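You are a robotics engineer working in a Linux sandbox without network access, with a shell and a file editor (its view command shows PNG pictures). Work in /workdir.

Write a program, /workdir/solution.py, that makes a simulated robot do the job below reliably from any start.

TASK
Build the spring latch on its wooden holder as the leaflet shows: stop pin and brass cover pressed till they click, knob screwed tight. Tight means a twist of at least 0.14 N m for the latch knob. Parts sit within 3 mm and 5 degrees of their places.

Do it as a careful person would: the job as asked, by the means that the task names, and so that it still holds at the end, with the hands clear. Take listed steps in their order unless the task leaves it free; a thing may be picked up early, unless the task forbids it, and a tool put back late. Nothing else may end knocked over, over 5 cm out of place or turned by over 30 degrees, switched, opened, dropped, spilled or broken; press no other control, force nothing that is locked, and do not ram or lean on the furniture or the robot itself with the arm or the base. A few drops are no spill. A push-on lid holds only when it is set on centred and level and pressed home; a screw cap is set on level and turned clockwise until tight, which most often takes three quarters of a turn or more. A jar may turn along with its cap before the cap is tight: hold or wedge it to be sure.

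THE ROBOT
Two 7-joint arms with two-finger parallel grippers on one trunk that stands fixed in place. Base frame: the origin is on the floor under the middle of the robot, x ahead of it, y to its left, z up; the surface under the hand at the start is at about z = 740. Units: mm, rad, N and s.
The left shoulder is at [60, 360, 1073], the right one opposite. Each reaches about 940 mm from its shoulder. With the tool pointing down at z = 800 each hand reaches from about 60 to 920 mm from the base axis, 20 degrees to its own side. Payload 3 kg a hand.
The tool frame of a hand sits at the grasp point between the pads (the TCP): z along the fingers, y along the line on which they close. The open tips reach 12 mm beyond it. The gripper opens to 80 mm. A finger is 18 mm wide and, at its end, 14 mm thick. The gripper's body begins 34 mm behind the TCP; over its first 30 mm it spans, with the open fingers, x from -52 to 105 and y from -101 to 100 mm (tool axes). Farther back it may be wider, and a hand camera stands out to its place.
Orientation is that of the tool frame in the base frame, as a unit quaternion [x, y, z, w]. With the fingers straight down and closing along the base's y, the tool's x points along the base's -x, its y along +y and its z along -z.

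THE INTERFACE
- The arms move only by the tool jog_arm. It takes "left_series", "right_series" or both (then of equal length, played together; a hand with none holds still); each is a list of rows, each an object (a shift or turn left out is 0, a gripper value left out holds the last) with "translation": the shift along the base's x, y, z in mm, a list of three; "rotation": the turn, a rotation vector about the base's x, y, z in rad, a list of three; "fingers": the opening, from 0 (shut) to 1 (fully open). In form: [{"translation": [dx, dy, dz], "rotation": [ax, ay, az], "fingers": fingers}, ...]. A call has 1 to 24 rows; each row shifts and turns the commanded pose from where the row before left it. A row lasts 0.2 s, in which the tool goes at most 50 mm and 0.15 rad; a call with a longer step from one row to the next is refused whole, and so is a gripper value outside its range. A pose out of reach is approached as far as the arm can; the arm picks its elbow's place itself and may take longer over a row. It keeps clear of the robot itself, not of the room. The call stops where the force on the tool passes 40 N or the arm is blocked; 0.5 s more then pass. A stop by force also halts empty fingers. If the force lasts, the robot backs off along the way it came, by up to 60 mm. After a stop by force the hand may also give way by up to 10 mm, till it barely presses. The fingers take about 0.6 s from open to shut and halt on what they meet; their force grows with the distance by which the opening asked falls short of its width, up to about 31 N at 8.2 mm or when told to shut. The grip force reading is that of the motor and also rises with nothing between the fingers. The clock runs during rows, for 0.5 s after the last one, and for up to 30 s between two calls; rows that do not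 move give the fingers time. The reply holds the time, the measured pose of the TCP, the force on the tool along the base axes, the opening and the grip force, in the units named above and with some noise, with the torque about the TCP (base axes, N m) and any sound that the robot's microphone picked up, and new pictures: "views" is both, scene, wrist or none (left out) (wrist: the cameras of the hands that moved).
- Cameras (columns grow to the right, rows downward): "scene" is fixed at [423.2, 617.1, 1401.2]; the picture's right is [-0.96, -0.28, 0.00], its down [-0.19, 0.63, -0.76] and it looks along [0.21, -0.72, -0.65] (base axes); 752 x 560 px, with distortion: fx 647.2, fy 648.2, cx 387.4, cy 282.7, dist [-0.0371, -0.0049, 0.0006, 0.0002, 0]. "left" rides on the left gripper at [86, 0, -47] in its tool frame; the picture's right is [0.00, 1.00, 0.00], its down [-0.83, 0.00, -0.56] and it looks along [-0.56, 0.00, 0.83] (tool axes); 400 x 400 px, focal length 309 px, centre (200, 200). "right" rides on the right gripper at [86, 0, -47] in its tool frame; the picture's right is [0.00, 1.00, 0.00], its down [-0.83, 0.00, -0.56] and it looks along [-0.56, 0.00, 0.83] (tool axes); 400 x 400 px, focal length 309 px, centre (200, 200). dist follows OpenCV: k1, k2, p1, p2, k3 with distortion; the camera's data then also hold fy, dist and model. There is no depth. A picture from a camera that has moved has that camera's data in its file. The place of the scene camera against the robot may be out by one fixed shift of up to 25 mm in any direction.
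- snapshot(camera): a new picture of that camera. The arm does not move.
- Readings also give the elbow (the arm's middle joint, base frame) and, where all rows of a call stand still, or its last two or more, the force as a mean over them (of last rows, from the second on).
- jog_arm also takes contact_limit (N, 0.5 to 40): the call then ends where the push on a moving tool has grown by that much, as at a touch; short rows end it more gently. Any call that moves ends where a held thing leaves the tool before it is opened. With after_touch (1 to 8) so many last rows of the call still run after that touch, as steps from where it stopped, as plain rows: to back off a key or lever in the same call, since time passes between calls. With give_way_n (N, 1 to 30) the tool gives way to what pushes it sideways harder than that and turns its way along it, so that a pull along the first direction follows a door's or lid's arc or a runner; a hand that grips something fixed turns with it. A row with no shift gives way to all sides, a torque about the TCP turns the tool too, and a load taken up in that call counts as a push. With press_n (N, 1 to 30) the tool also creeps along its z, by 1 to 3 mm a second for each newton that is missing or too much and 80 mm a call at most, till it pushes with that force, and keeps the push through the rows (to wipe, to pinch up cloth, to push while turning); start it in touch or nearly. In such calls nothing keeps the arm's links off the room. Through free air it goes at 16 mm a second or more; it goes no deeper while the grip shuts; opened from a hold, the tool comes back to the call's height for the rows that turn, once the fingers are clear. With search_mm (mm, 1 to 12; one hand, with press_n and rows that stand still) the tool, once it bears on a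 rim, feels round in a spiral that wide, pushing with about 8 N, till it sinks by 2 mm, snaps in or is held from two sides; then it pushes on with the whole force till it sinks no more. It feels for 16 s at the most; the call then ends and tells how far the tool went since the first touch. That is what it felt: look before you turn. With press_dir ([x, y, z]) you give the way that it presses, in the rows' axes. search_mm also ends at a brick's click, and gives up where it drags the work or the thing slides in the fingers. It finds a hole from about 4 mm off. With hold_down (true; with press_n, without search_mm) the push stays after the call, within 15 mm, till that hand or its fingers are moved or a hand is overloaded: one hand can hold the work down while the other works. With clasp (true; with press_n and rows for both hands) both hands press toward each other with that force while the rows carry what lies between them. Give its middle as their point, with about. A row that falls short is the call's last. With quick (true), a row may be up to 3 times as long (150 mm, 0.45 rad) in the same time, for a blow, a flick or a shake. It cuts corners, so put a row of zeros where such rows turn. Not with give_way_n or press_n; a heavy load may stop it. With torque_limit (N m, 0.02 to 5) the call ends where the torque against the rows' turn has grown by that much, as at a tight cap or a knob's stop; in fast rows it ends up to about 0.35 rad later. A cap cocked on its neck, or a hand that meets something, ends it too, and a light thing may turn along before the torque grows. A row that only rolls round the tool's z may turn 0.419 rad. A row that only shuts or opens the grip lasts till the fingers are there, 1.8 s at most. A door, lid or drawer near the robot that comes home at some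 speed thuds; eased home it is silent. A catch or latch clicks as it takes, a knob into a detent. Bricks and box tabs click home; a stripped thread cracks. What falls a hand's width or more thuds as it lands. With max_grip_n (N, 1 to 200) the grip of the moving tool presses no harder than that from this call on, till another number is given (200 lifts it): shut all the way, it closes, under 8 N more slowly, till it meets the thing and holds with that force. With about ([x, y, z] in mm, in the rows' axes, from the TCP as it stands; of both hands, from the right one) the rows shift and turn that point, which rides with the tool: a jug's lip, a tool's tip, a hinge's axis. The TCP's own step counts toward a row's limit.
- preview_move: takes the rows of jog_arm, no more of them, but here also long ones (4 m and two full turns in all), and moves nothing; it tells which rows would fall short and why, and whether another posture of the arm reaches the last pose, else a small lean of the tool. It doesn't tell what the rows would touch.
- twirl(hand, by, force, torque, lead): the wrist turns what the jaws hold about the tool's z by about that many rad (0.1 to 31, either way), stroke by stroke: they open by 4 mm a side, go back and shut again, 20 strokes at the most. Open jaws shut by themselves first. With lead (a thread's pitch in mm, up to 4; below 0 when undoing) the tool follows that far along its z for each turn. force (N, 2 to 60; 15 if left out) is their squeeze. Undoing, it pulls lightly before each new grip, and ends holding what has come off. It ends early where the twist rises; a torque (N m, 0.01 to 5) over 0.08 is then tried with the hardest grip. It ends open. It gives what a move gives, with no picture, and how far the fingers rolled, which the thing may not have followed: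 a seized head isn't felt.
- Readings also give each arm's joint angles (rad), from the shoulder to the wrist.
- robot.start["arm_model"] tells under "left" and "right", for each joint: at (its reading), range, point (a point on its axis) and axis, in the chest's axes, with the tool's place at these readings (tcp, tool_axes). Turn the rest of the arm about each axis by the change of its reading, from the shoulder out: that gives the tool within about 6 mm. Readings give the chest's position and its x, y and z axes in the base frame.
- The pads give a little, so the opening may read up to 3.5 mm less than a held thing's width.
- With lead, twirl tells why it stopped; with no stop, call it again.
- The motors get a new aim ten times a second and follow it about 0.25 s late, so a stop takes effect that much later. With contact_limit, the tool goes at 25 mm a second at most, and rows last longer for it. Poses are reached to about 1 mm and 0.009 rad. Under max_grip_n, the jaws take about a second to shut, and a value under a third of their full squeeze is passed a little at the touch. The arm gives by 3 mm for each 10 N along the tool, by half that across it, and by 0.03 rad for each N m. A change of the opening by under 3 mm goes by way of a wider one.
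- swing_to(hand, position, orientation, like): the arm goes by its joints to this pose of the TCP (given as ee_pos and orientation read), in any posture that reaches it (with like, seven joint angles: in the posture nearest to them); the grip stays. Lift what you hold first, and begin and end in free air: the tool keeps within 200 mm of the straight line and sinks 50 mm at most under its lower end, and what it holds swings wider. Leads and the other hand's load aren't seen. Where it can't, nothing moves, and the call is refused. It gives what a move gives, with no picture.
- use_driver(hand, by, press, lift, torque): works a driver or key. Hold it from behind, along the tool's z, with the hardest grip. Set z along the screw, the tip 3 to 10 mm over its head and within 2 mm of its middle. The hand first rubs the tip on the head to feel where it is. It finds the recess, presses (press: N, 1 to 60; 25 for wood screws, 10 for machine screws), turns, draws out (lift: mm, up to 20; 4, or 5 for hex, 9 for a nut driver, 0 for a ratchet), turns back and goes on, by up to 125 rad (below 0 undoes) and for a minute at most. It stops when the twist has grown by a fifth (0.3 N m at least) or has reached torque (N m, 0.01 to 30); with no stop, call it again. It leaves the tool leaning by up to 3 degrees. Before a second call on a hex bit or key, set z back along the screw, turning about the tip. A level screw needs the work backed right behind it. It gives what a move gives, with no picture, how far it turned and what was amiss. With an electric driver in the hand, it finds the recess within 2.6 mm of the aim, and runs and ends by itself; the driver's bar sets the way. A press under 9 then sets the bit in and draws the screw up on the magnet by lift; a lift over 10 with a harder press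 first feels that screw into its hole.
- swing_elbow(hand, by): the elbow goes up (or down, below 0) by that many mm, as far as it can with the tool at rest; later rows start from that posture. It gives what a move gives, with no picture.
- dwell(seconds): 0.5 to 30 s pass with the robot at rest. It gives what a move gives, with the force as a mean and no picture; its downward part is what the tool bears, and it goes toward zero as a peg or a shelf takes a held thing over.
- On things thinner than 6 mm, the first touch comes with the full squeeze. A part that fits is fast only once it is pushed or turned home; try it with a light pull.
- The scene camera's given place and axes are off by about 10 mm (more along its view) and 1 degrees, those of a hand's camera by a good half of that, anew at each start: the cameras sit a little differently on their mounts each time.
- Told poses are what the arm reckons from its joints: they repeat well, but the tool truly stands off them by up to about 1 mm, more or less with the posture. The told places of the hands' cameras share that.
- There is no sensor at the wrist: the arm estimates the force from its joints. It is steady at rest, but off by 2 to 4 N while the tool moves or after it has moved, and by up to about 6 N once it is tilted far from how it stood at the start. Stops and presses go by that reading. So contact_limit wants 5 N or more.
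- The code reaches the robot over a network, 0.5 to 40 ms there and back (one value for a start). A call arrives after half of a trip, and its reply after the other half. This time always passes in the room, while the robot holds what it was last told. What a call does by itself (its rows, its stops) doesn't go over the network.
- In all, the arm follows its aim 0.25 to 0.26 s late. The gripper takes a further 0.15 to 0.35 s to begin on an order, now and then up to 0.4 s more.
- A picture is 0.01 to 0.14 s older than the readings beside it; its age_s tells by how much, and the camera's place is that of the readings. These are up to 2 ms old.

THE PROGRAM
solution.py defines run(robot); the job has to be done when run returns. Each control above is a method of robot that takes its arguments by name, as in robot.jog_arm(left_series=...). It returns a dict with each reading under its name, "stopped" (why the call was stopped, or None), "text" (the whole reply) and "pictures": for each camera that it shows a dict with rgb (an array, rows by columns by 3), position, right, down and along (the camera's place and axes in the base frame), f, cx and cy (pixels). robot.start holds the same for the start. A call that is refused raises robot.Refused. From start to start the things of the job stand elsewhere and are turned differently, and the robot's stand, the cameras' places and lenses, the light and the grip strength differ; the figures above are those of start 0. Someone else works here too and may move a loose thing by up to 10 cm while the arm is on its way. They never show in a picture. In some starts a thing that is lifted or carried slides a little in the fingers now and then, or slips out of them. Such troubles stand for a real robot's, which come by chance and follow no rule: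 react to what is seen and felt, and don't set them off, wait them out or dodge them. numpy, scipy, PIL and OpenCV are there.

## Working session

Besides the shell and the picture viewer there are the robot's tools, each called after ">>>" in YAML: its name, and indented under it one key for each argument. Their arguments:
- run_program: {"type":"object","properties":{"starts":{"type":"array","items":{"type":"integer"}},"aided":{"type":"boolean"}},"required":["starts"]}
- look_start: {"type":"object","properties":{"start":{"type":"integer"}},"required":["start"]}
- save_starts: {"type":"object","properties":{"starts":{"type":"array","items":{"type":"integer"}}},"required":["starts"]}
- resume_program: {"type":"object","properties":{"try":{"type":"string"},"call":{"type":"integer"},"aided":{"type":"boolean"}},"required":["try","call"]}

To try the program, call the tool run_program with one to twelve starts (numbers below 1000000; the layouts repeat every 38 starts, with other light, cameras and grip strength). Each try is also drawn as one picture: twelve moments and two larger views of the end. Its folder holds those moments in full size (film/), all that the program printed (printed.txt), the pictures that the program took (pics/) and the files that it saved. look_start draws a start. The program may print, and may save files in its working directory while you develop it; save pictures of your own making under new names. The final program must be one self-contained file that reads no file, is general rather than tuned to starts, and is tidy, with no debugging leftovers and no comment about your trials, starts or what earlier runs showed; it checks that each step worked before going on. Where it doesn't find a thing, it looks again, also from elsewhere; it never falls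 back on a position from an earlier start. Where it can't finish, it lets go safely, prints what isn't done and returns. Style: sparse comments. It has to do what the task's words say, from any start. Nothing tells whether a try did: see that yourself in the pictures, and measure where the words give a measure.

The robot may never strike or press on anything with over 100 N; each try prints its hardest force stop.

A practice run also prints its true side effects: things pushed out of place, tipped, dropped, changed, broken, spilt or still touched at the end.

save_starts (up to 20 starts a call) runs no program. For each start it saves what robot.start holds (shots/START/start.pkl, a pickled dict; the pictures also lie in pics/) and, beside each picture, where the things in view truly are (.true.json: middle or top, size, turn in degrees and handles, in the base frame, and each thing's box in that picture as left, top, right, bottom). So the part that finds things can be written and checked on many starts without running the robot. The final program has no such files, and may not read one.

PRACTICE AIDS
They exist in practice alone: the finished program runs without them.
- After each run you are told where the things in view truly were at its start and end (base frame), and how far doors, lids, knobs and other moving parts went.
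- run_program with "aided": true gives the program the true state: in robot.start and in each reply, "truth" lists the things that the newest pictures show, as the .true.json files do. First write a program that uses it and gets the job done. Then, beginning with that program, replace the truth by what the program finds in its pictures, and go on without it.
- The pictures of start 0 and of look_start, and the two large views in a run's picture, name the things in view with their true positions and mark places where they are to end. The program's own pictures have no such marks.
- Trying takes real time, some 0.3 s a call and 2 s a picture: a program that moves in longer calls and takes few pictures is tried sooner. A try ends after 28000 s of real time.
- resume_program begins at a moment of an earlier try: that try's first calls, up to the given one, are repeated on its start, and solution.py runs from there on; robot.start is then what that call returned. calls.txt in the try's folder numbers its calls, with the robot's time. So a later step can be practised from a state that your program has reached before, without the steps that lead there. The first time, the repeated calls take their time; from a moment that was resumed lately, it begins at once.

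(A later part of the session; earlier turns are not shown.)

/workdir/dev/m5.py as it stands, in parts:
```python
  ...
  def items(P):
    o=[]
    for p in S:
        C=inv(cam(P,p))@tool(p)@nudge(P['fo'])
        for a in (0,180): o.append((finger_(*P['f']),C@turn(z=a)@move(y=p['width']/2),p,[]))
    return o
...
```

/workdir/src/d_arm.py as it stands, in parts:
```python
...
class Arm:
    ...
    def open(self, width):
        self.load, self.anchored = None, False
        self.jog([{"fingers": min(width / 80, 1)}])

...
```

>>> resume_program:
  try: "027_start0"
  call: 283

```text
start 0: the program ran to its end; ended at 648 s after 39 calls; force stops 0; side effects: none; picture: runs/028_start0/film.png
truly, at the start (base frame, mm): latch plate middle [791.0, 122.0, 749.0], turned 50.0 degrees; nylon guide middle [746.0, 233.0, 753.0], turned -151.0 degrees; nylon guide middle [718.0, -124.0, 753.0], turned 13.0 degrees; coil spring middle [835.0, -35.0, 751.0], turned 177.0 degrees; latch bar middle [605.0, -57.0, 746.0], turned 77.0 degrees; brass cover middle [718.0, -231.0, 754.0], turned -152.0 degrees; latch knob middle [518.0, -52.0, 760.0], turned 59.0 degrees; stop pin middle [590.0, 84.0, 750.0], turned -145.0 degrees; knob board middle [570.0, -215.0, 749.0], turned -90.0 degrees; rubber buffer middle [640.0, 349.0, 769.0], turned -90.0 degrees; axle washer middle [690.0, 349.0, 770.0], turned -90.0 degrees; nylon wheel middle [548.0, 350.0, 749.0], turned -90.0 degrees; brass bush middle [740.0, 349.0, 773.0], turned -90.0 degrees; rubber buffer middle [640.0, 401.0, 769.0], turned -90.0 degrees; axle washer middle [690.0, 401.0, 770.0], turned -90.0 degrees; axle bolt middle [790.0, 349.0, 765.0], turned -70.0 degrees
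truly, at the end (base frame, mm): latch plate middle [705.0, -20.0, 769.0], turned -91.0 degrees; nylon guide middle [705.0, 22.0, 776.0], turned 89.0 degrees; nylon guide middle [704.0, -62.0, 776.0], turned 89.0 degrees; coil spring middle [705.0, -9.0, 776.0], turned 89.0 degrees; latch bar middle [704.0, -24.0, 775.0], turned -91.0 degrees; brass cover middle [705.0, -20.0, 777.0], turned -91.0 degrees; latch knob middle [704.0, -41.0, 796.0], turned -173.0 degrees; stop pin middle [705.0, 44.0, 785.0], turned 168.0 degrees; knob board middle [570.0, -215.0, 749.0], turned -90.0 degrees; nylon wheel middle [548.0, 350.0, 749.0], turned -90.0 degrees; leaflet middle [999.0, 43.0, 873.0], turned -88.0 degrees; rubber buffer middle [640.0, 349.0, 769.0], turned -90.0 degrees; rubber buffer middle [640.0, 401.0, 769.0], turned -90.0 degrees; axle washer middle [690.0, 349.0, 770.0], turned -90.0 degrees; axle washer middle [690.0, 401.0, 770.0], turned -90.0 degrees; axle board middle [715.0, 375.0, 756.0], turned -90.0 degrees
```

```bash
cd /workdir && tail -22 runs/028_start0/log.txt | cut -c1-500; cat runs/028_start0/printed.txt | tail -3
```

```text
    v3 holder moved [ 0.5  0.2 -0.4 -0. ] base [-0.5 -0.1 -0.4 -0. ] sup 0.88 0.87
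    v4 load moved [ 0. -0. -0. -0.  0. -0.] rate 0.74
    v4 holder moved [ 0.2  0.2  0.2 -0.1] base [ 0.1 -0.   0.2 -0. ] sup 0.87 0.85
      #305 jog_a r {'contac': 7} [21.5  1.  74.3] F [-0.2  0.   0.3] w 27.2   the force on the tool changed
      #306 jog_a r {'press_': 6} [21.4  1.2 74.1] F [ 0.8 -1.8  5.4] w 27.2  
      #308 twirl r {'by': 24, 'force': 15, 'torque': 0.25, 'lead': 1} [19.3  0.3 72.2] F [ 0.7 -0.1 -0.3] w 42.5 {'fingers rolled': 18.151, 'strokes': 7} 
['clock: 537.5', 'fingers rolled: 18.151', 'strokes: 7'] [0.1, 0.21, 0.17]
      #310 twirl r {'by': 20, 'force': 15, 'torque': 0.25, 'lead': 1} [20.4 -1.7 69.9] F [-0.4  1.  -1. ] w 42.5 {'fingers rolled': 15.533, 'strokes': 6} 
['clock: 601.1', 'fingers rolled: 15.533', 'strokes: 6'] [0.05, 0.26, -0.04]
      #312 twirl r {'by': 3, 'force': 15, 'torque': 0.25, 'lead': 1} [20.4 -1.4 69.9] F [ 0.1  0.9 -0.3] w 43.5 {'fingers rolled': 1.553, 'strokes': 3} the twist at the wrist rose to
['clock: 625.9', 'fingers rolled: 1.553', 'strokes: 3', 'stopped: the twist at the wrist rose to the torque asked for'] [-0.13, 0.28, 0.05]
      #314 twirl r {'by': 3, 'force': 15, 'torque': 0.25, 'lead': 1} [20.5 -0.7 70.1] F [-0.5 -0.3 -0.8] w 42.5 {'fingers rolled': 0.209, 'strokes': 2} the twist at the wrist rose to
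['clock: 639.7', 'fingers rolled: 0.209', 'strokes: 2', 'stopped: the twist at the wrist rose to the torque asked for'] [-0.08, 0.06, 0.07]
      #316 jog_a r {'max_gr': 60} [20.6 -0.7 70.1] F [-0.3 -0.3 -0.7] w 27.2  
      #318 jog_a r {'torque': 0.3} [20.1 -1.2 70.2] F [-0.2  0.7  0.1] w 27.2   the torque grew by the amount
stopped in row 4 (right hand): the torque grew by the amount asked; the commanded pose is now the measured one [0.03, 0.2, 0.24] 144.83380574914776
      #319 jog_a r {'torque': 0.3} [20.  -1.4 70.4] F [-0.2  0.5 -0.7] w 27.2   the torque grew by the amount
stopped in row 3 (right hand): the torque grew by the amount asked; the commanded pose is now the measured one [0.1, 0.04, 0.2] 143.89089507695886
    v10 holder moved [-0.2 -0.   0.   0. ] base [-1.3 -1.7  0.  -0.9] sup 0.91 0.67
  VERIFY v10 knob [ 0.  -2.2 -1.2 -1.8 -0.1  1. ] sup 0.96 235
   cpu 1
== end call 322 clock 647.7 cpu 2
```

```bash
cd /workdir && cat > solution.py <<'E'
import numpy as np
from scipy.spatial.transform import Rotation
def run(robot):
    out=[]
    def rep(tag,r):
        R=Rotation.from_quat(r['right_orientation']).as_matrix()
        out.append(f"{tag} yaw {np.degrees(np.arctan2(R[1,0],R[0,0])):.2f} tz {r['right_wrist_torque'][2]} z {r['right_ee_pos'][2]} w {r['right_width']} {r.get('heard','')} {(r['stopped'] or '')[:60]}")
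    S={"translation":[0,0,0]}
    rep('rest',robot.jog_arm(right_series=[S]*5))
    for k in range(22):
        rep(k,robot.jog_arm(right_series=[{"rotation":[0,0,-0.004 if k<10 else -0.012]}]+[S]*5))
    for k in range(3):
        rep(k,robot.jog_arm(right_series=[{"rotation":[0,0,-0.03]}]*6+[S]*4))
    open('log.txt','w').write('\n'.join(out))
E
```

```text
(no output)
```

>>> resume_program:
  try: "028_start0"
  call: 317

```text
start 0: the program ran to its end; ended at 689 s after 26 calls; force stops 0; side effects: sb knob is still touched; picture: runs/029_start0/film.png
truly, at the start (base frame, mm): latch plate middle [791.0, 122.0, 749.0], turned 50.0 degrees; nylon guide middle [746.0, 233.0, 753.0], turned -151.0 degrees; nylon guide middle [718.0, -124.0, 753.0], turned 13.0 degrees; coil spring middle [835.0, -35.0, 751.0], turned 177.0 degrees; latch bar middle [605.0, -57.0, 746.0], turned 77.0 degrees; brass cover middle [718.0, -231.0, 754.0], turned -152.0 degrees; latch knob middle [518.0, -52.0, 760.0], turned 59.0 degrees; stop pin middle [590.0, 84.0, 750.0], turned -145.0 degrees; knob board middle [570.0, -215.0, 749.0], turned -90.0 degrees; rubber buffer middle [640.0, 349.0, 769.0], turned -90.0 degrees; axle washer middle [690.0, 349.0, 770.0], turned -90.0 degrees; nylon wheel middle [548.0, 350.0, 749.0], turned -90.0 degrees; brass bush middle [740.0, 349.0, 773.0], turned -90.0 degrees; rubber buffer middle [640.0, 401.0, 769.0], turned -90.0 degrees; axle washer middle [690.0, 401.0, 770.0], turned -90.0 degrees; axle bolt middle [790.0, 349.0, 765.0], turned -70.0 degrees
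truly, at the end (base frame, mm): latch plate middle [705.0, -20.0, 769.0], turned -91.0 degrees; nylon guide middle [706.0, 22.0, 776.0], turned 88.0 degrees; nylon guide middle [704.0, -62.0, 776.0], turned 88.0 degrees; coil spring middle [705.0, -10.0, 776.0], turned 89.0 degrees; latch bar middle [705.0, -24.0, 775.0], turned -92.0 degrees; brass cover middle [705.0, -20.0, 777.0], turned -91.0 degrees; latch knob middle [704.0, -41.0, 796.0], turned -174.0 degrees; stop pin middle [708.0, 44.0, 785.0], turned 166.0 degrees; knob board middle [570.0, -215.0, 749.0], turned -90.0 degrees; nylon wheel middle [548.0, 350.0, 749.0], turned -90.0 degrees; leaflet middle [999.0, 43.0, 873.0], turned -88.0 degrees; rubber buffer middle [640.0, 349.0, 769.0], turned -90.0 degrees; rubber buffer middle [640.0, 401.0, 769.0], turned -90.0 degrees; axle washer middle [690.0, 349.0, 770.0], turned -90.0 degrees; axle washer middle [690.0, 401.0, 770.0], turned -90.0 degrees; axle board middle [715.0, 375.0, 756.0], turned -90.0 degrees
```

```bash
cd /workdir && cat runs/029_start0/log.txt
```

```text
rest yaw 148.53 tz 0.11 z 810.6 w 26.9  
0 yaw 147.95 tz 0.14 z 810.6 w 26.9  
1 yaw 147.95 tz 0.13 z 810.6 w 26.9  
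2 yaw 147.48 tz 0.14 z 810.6 w 26.9  
3 yaw 147.48 tz 0.15 z 810.6 w 26.9  
4 yaw 147.01 tz 0.14 z 810.6 w 26.9  
5 yaw 147.01 tz 0.15 z 810.6 w 26.9  
6 yaw 146.65 tz 0.2 z 810.6 w 26.9  
7 yaw 146.65 tz 0.2 z 810.6 w 26.9  
8 yaw 146.28 tz 0.27 z 810.6 w 26.9  
9 yaw 146.28 tz 0.25 z 810.6 w 26.9  
10 yaw 145.45 tz 0.25 z 810.6 w 26.9  
11 yaw 144.98 tz 0.47 z 810.6 w 26.9  
12 yaw 144.72 tz 0.54 z 810.7 w 26.9  
13 yaw 143.89 tz 0.57 z 810.7 w 27.2  
14 yaw 143.28 tz 0.66 z 810.7 w 27.2  
15 yaw 142.44 tz 0.65 z 810.7 w 27.2  
16 yaw 141.72 tz 0.61 z 810.7 w 27.2  
17 yaw 141.10 tz 0.55 z 810.7 w 27.2  
18 yaw 140.38 tz 0.53 z 810.7 w 27.2  
19 yaw 139.61 tz 0.5 z 810.7 w 27.2  
20 yaw 139.14 tz 0.5 z 810.7 w 27.2  
21 yaw 138.31 tz 0.47 z 810.7 w 27.2  
0 yaw 128.05 tz 0.54 z 810.8 w 26.9  
1 yaw 117.58 tz 0.46 z 810.8 w 27.2  
2 yaw 107.25 tz 0.39 z 810.8 w 26.9  
```

```bash
cd /workdir && cat > solution.py <<'E'
import numpy as np
from scipy.spatial.transform import Rotation
def run(robot):
    out=[]
    def rep(tag,r):
        R=Rotation.from_quat(r['right_orientation']).as_matrix()
        out.append(f"{tag} yaw {np.degrees(np.arctan2(R[1,0],R[0,0])):.0f} q7 {r['right_joint angles'][6]} p {r['right_ee_pos']} F {r['right_force']} tz {r['right_wrist_torque'][2]} {r.get('heard','')} {(r['stopped'] or '')[:40]}")
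        return r
    S={"translation":[0,0,0]}
    r=robot.jog_arm(right_series=[S]*2); p0=np.array(r['right_ee_pos']); rep('start',r)
    def go(p):
        r=robot.jog_arm(right_series=[S])
        for _ in range(2):
            d=p-np.array(r['right_ee_pos']); r=robot.jog_arm(right_series=[{"translation":(d/2).tolist()}]*2)
    for off in (6,4,3,2,1,0):
        go(p0+(0,-off,-7))
        robot.jog_arm(right_series=[{"translation":[0,0,-1.5]}]*8,contact_limit=6)
        rep(f'off {off}',robot.jog_arm(right_series=[S]*5,press_n=6,press_dir=[0,0,-1]))
        if off in (6,2,0):
            rep('  ccw',robot.jog_arm(right_series=[{"rotation":[0,0,0.2]}]*12+[S]*3,press_n=6,press_dir=[0,0,-1]))
            rep('  cw',robot.jog_arm(right_series=[{"rotation":[0,0,-0.2]}]*10+[S]*3,press_n=6,press_dir=[0,0,-1]))
            rep('  cw',robot.jog_arm(right_series=[{"rotation":[0,0,-0.2]}]*10+[S]*3,press_n=6,press_dir=[0,0,-1]))
            rep('  pull',robot.jog_arm(right_series=[{"translation":[0,0,1]}]*6+[S]*4))
            rep('  ccw',robot.jog_arm(right_series=[{"rotation":[0,0,0.2]}]*20+[S]*3))
            rep('  cw',robot.jog_arm(right_series=[{"rotation":[0,0,-0.2]}]*12))
        robot.jog_arm(right_series=[{"translation":[0,0,3]}]*2)
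    open('log.txt','w').write('\n'.join(out))
E
```

```text
(no output)
```

>>> resume_program:
  try: "028_start0"
  call: 304

```text
start 0: the program ran to its end; ended at 570 s after 55 calls; force stops 0; side effects: sb knob is still touched; picture: runs/030_start0/film.png
truly, at the start (base frame, mm): latch plate middle [791.0, 122.0, 749.0], turned 50.0 degrees; nylon guide middle [746.0, 233.0, 753.0], turned -151.0 degrees; nylon guide middle [718.0, -124.0, 753.0], turned 13.0 degrees; coil spring middle [835.0, -35.0, 751.0], turned 177.0 degrees; latch bar middle [605.0, -57.0, 746.0], turned 77.0 degrees; brass cover middle [718.0, -231.0, 754.0], turned -152.0 degrees; latch knob middle [518.0, -52.0, 760.0], turned 59.0 degrees; stop pin middle [590.0, 84.0, 750.0], turned -145.0 degrees; knob board middle [570.0, -215.0, 749.0], turned -90.0 degrees; rubber buffer middle [640.0, 349.0, 769.0], turned -90.0 degrees; axle washer middle [690.0, 349.0, 770.0], turned -90.0 degrees; nylon wheel middle [548.0, 350.0, 749.0], turned -90.0 degrees; brass bush middle [740.0, 349.0, 773.0], turned -90.0 degrees; rubber buffer middle [640.0, 401.0, 769.0], turned -90.0 degrees; axle washer middle [690.0, 401.0, 770.0], turned -90.0 degrees; axle bolt middle [790.0, 349.0, 765.0], turned -70.0 degrees
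truly, at the end (base frame, mm): latch plate middle [705.0, -20.0, 769.0], turned -89.0 degrees; nylon guide middle [704.0, 22.0, 776.0], turned 91.0 degrees; nylon guide middle [706.0, -62.0, 776.0], turned 91.0 degrees; coil spring middle [705.0, -10.0, 776.0], turned 92.0 degrees; latch bar middle [705.0, -27.0, 776.0], turned -88.0 degrees; brass cover middle [705.0, -20.0, 777.0], turned -89.0 degrees; latch knob middle [706.0, -42.0, 814.0], turned -87.0 degrees; stop pin middle [703.0, 41.0, 785.0], turned 170.0 degrees; knob board middle [570.0, -215.0, 749.0], turned -90.0 degrees; nylon wheel middle [548.0, 350.0, 749.0], turned -90.0 degrees; leaflet middle [999.0, 43.0, 873.0], turned -88.0 degrees; rubber buffer middle [640.0, 349.0, 769.0], turned -90.0 degrees; rubber buffer middle [640.0, 401.0, 769.0], turned -90.0 degrees; axle washer middle [690.0, 349.0, 770.0], turned -90.0 degrees; axle washer middle [690.0, 401.0, 770.0], turned -90.0 degrees; axle board middle [715.0, 375.0, 756.0], turned -90.0 degrees
```

```bash
cd /workdir && cat runs/030_start0/log.txt
```

```text
start yaw -135 q7 -0.599 p [705.9, -42.5, 826.6] F [-0.1, -0.1, -1.2] tz 0.16  
off 6 yaw -135 q7 -0.621 p [706.3, -48.4, 819.0] F [-2.0, 0.6, 5.0] tz 0.12  
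  ccw yaw 2 q7 -2.749 p [706.4, -48.2, 819.0] F [-0.2, -0.3, 4.7] tz 0.03  
  cw yaw -112 q7 -0.915 p [707.3, -48.1, 819.1] F [1.1, -0.9, 6.7] tz 0.09  
  cw yaw 133 q7 0.937 p [707.7, -48.7, 819.0] F [0.9, 0.7, 4.9] tz -0.02  
  pull yaw 133 q7 0.948 p [706.3, -48.7, 822.0] F [0.4, -0.4, -0.7] tz 0.07  
  ccw yaw 2 q7 -2.691 p [706.7, -48.5, 821.7] F [0.7, -0.3, -1.2] tz 0.08  
  cw yaw -135 q7 -0.529 p [706.6, -48.9, 821.5] F [1.1, -1.6, -0.7] tz 0.2  
off 4 yaw -135 q7 -0.524 p [705.7, -46.1, 814.7] F [0.6, 0.6, 4.6] tz 0.13  
off 3 yaw -135 q7 -0.52 p [706.4, -45.0, 814.5] F [1.3, 0.2, 4.8] tz 0.02  
off 2 yaw -135 q7 -0.517 p [706.0, -43.6, 814.8] F [0.8, -0.7, 5.3] tz 0.1  
  ccw yaw 2 q7 -2.63 p [706.3, -44.1, 810.4] F [-1.5, -0.7, 5.3] tz -0.21  
  cw yaw -112 q7 -0.826 p [705.9, -44.3, 810.1] F [-1.2, 0.9, 4.8] tz 0.24  
  cw yaw 133 q7 1.0 p [706.0, -44.0, 809.8] F [-0.4, -0.9, 5.7] tz 0.17  
  pull yaw 133 q7 1.005 p [705.2, -43.9, 811.6] F [-0.1, -1.2, -5.2] tz 0.12  
  ccw yaw 2 q7 -2.597 p [706.0, -44.5, 814.0] F [0.6, -1.2, -1.4] tz 0.09  
  cw yaw -135 q7 -0.438 p [705.9, -44.3, 813.7] F [0.6, -0.2, -0.9] tz 0.12  
off 1 yaw -135 q7 -0.428 p [707.0, -43.5, 815.1] F [-0.9, -1.6, 5.5] tz 0.13  
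off 0 yaw -135 q7 -0.424 p [707.0, -42.4, 814.8] F [-2.2, -1.2, 5.3] tz 0.25  
  ccw yaw 2 q7 -2.567 p [707.0, -42.7, 814.8] F [0.0, -1.9, 5.5] tz 0.11  
  cw yaw -112 q7 -0.757 p [707.3, -42.0, 814.8] F [-0.5, 0.7, 5.7] tz 0.21  
  cw yaw 133 q7 1.059 p [706.9, -41.7, 815.1] F [1.6, 1.4, 4.5] tz 0.0  
  pull yaw 133 q7 1.066 p [706.0, -42.9, 817.8] F [1.5, -0.4, -0.6] tz -0.06  
  ccw yaw 2 q7 -2.529 p [706.0, -42.3, 817.8] F [0.0, -0.6, -1.2] tz 0.12  
  cw yaw -135 q7 -0.375 p [706.5, -42.7, 817.6] F [0.3, 0.4, -1.4] tz 0.06  
```

```bash
cd /workdir && cat > solution.py <<'E'
import numpy as np
from scipy.spatial.transform import Rotation
def run(robot):
    out=[]
    def rep(tag,r):
        R=Rotation.from_quat(r['right_orientation']).as_matrix()
        out.append(f"{tag} t {r['clock']} p {r['right_ee_pos']} F {r['right_force']} {r.get('heard','')} {(r['stopped'] or '')[-90:]} {[v for k,v in r.items() if 'since' in k or 'rolled' in k]}")
        return r
    S={"translation":[0,0,0]}
    r=robot.jog_arm(right_series=[S]*2); p0=np.array(r['right_ee_pos']); rep('start',r)
    def go(p):
        r=robot.jog_arm(right_series=[S])
        for _ in range(3):
            d=p-np.array(r['right_ee_pos']); r=robot.jog_arm(right_series=[{"translation":(d/2).tolist()}]*2)
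    p0=p0-(0,0,9)
    for off in ((0,0),(0,0),(0.7,0),(-0.7,0),(0,1.5),(0,-2),(1.5,1),(0,2.5)):
        go(p0+(*off,0))
        r=rep(f'off {off}',robot.jog_arm(right_series=[{"translation":[0,0,-1.5]}]*8,contact_limit=6))
        if r['right_ee_pos'][2]>812.5:
            r=rep('   search',robot.jog_arm(right_series=[S]*4,press_n=8,press_dir=[0,0,-1],search_mm=3))
        if r['right_ee_pos'][2]<812.5: p0[:2]=r['right_ee_pos'][:2]
        if off!=(0,2.5): robot.jog_arm(right_series=[{"translation":[0,0,3]}]*3)
    for k in range(3): rep('twirl',robot.twirl(hand='right',by=15,force=15,torque=0.3,lead=1))
    open('log.txt','w').write('\n'.join(out))
E
```

```text
(no output)
```

>>> resume_program:
  try: "028_start0"
  call: 304

```text
start 0: the program ran to its end; ended at 781 s after 59 calls; force stops 0; side effects: none; picture: runs/031_start0/film.png
truly, at the start (base frame, mm): latch plate middle [791.0, 122.0, 749.0], turned 50.0 degrees; nylon guide middle [746.0, 233.0, 753.0], turned -151.0 degrees; nylon guide middle [718.0, -124.0, 753.0], turned 13.0 degrees; coil spring middle [835.0, -35.0, 751.0], turned 177.0 degrees; latch bar middle [605.0, -57.0, 746.0], turned 77.0 degrees; brass cover middle [718.0, -231.0, 754.0], turned -152.0 degrees; latch knob middle [518.0, -52.0, 760.0], turned 59.0 degrees; stop pin middle [590.0, 84.0, 750.0], turned -145.0 degrees; knob board middle [570.0, -215.0, 749.0], turned -90.0 degrees; rubber buffer middle [640.0, 349.0, 769.0], turned -90.0 degrees; axle washer middle [690.0, 349.0, 770.0], turned -90.0 degrees; nylon wheel middle [548.0, 350.0, 749.0], turned -90.0 degrees; brass bush middle [740.0, 349.0, 773.0], turned -90.0 degrees; rubber buffer middle [640.0, 401.0, 769.0], turned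 -90.0 degrees; axle washer middle [690.0, 401.0, 770.0], turned -90.0 degrees; axle bolt middle [790.0, 349.0, 765.0], turned -70.0 degrees
truly, at the end (base frame, mm): latch plate middle [705.0, -20.0, 769.0], turned -90.0 degrees; nylon guide middle [704.0, 22.0, 776.0], turned 90.0 degrees; nylon guide middle [704.0, -62.0, 776.0], turned 90.0 degrees; coil spring middle [705.0, -10.0, 776.0], turned 90.0 degrees; latch bar middle [704.0, -30.0, 775.0], turned -90.0 degrees; brass cover middle [705.0, -20.0, 777.0], turned -90.0 degrees; latch knob middle [704.0, -47.0, 796.0], turned -170.0 degrees; stop pin middle [704.0, 38.0, 785.0], turned 169.0 degrees; knob board middle [570.0, -215.0, 749.0], turned -90.0 degrees; nylon wheel middle [548.0, 350.0, 749.0], turned -90.0 degrees; nylon wheel middle [540.0, 445.0, 749.0], turned -90.0 degrees; leaflet middle [999.0, 43.0, 873.0], turned -88.0 degrees; rubber buffer middle [640.0, 349.0, 769.0], turned -90.0 degrees; rubber buffer middle [640.0, 401.0, 769.0], turned -90.0 degrees; axle washer middle [690.0, 349.0, 770.0], turned -90.0 degrees; axle washer middle [690.0, 401.0, 770.0], turned -90.0 degrees
```

```bash
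cd /workdir && cat runs/031_start0/log.txt
```

```text
start t 469.7 p [705.9, -42.5, 826.6] F [-0.1, -0.1, -1.2]   []
off (0, 0) t 474.8 p [706.5, -42.1, 814.7] F [-0.4, -0.5, -0.4]   as was asked; the commanded pose now lies on the row's line, as far along as the tool got []
   search t 491.9 p [705.0, -44.1, 814.4] F [3.1, -1.0, 6.5]   [[-1.6, -1.9, -0.1]]
off (0, 0) t 497.9 p [706.3, -42.2, 814.9] F [-0.6, -0.3, 0.7]   as was asked; the commanded pose now lies on the row's line, as far along as the tool got []
   search t 507.5 p [702.2, -46.1, 814.5] F [2.6, 0.1, -1.1] pop ank and bears again, or is held from two sides; the commanded pose is now the measured one [[-4.0, -3.9, -0.3]]
off (0.7, 0) t 513.3 p [706.7, -42.0, 818.8] F [1.2, -0.6, 0.7]   as was asked; the commanded pose now lies on the row's line, as far along as the tool got []
   search t 526.5 p [706.9, -42.8, 814.4] F [0.1, -0.8, 2.5]  ank and bears again, or is held from two sides; the commanded pose is now the measured one [[0.0, -0.5, -4.4]]
off (-0.7, 0) t 532.8 p [705.7, -42.5, 814.3] F [0.3, -1.2, 0.0]   as was asked; the commanded pose now lies on the row's line, as far along as the tool got []
   search t 542.6 p [702.8, -44.7, 814.3] F [1.9, 0.0, -0.5]  ank and bears again, or is held from two sides; the commanded pose is now the measured one [[-2.9, -2.4, 0.1]]
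off (0, 1.5) t 548.3 p [705.7, -40.3, 818.4] F [-0.2, -0.2, 0.1]   as was asked; the commanded pose now lies on the row's line, as far along as the tool got []
   search t 559.3 p [706.5, -38.2, 814.0] F [-1.0, 0.3, 1.3]  ank and bears again, or is held from two sides; the commanded pose is now the measured one [[1.2, 2.4, -4.5]]
off (0, -2) t 565.7 p [705.7, -43.4, 814.1] F [0.6, -0.3, 1.0]   as was asked; the commanded pose now lies on the row's line, as far along as the tool got []
   search t 575.4 p [702.7, -46.8, 814.0] F [2.7, 1.1, 0.8]  ank and bears again, or is held from two sides; the commanded pose is now the measured one [[-3.1, -3.3, 0.0]]
off (1.5, 1) t 581.2 p [706.5, -40.8, 818.3] F [-0.6, -1.6, -0.2]   as was asked; the commanded pose now lies on the row's line, as far along as the tool got []
   search t 594.6 p [706.9, -39.0, 813.6] F [-0.7, -0.2, -0.1]  ank and bears again, or is held from two sides; the commanded pose is now the measured one [[0.3, 1.7, -4.4]]
off (0, 2.5) t 601.0 p [706.6, -40.4, 813.8] F [1.0, -0.1, -1.2]   as was asked; the commanded pose now lies on the row's line, as far along as the tool got []
   search t 607.6 p [702.8, -41.9, 813.7] F [1.9, 0.4, 0.7]  ank and bears again, or is held from two sides; the commanded pose is now the measured one [[-3.9, -1.7, 0.0]]
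twirl t 661.2 p [702.6, -48.3, 812.7] F [0.2, 0.0, -0.5]   [14.992]
twirl t 723.9 p [703.0, -48.0, 812.3] F [-0.3, -0.9, 0.1]   [14.992]
twirl t 780.7 p [703.5, -47.0, 813.8] F [-0.1, 0.1, -1.5]  the twist at the wrist rose to the torque asked for [7.959]
```

```bash
cd /workdir
head -20 runs/027_start0/log.txt | cut -c1-220; python dev/show.py 027 "[0,1,2,3,4,5,22,23]" 4 0.9
```

```text
== step 5 at call 150 clock 261.7
  plan bar [603.4 -59.  746. ] tilt 0 None
  stock bar:[604 -57 746]
  inspect bar True [604.5 -57.  745.8] tilt 0 v1
  plan bar [604.5 -57.  745.8] tilt 0 None
  stock cover:[ 718 -230  754]
  inspect cover True [ 717.9 -229.9  753.6] tilt 1 v3
  plan bar [604.5 -57.  745.8] tilt 0 None
  plan cover [ 717.9 -229.9  753.6] tilt 1 (2.1, 'right', 'lean', array([-0.9, -0.3]), array([ 0., -0.]), 'yaw', 28, 0, 'open', 49.5, 'at', array([ 0.,  0., 20.]), 'to', array([623.9, 168.4, 760. ]))
      #166 jog_a r {'contac': 7} [211.5  13.1  20.2] F [-0.1 -0.5  1.1] w 50.0  
      #167 jog_a r {'max_gr': 60} [211.2  13.8  20.7] F [ 0.6 -0.8 -0.2] w 37.4  
    take cover True moved [ 0.4 -1.  -0.2 -0. ] rates [0.79, 0.71]
    v7 load moved [ 0.  0.  0. -0. -0. -0.] rate 0.62
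      #174 jog_a r {'contac': 6} [-188.5  -80.    20.3] F [ 0.8  0.6 -0.8] w 37.4  
  shift cover True [623.9 168.4 754. ]
  plan bar [604.5 -57.  745.8] tilt 0 (4.9, 'right', 'lean', array([0. , 0.1]), array([-0. , -0.1]), 'yaw', 78, -90, 'open', 17.8, 'at', array([60.,  0.,  9.]), 'to', array([705.6, -84.6, 784.1]))
      #184 jog_a r {'contac': 7} [-21.1 -86.7  15.2] F [ 0.7 -0.  -0.1] w 17.3  
      #185 jog_a r {'max_gr': 60} [-21.6 -87.2  15.1] F [ 0.7 -0.3  0.9] w 11.9  
    take bar True moved [-0.4 -0.4 -0.   0.2] rates [0.97, 0.75]
    v11 load moved [-0.5 -0.1  0.4 -0.  -0.4 -0.1] rate 0.31
```

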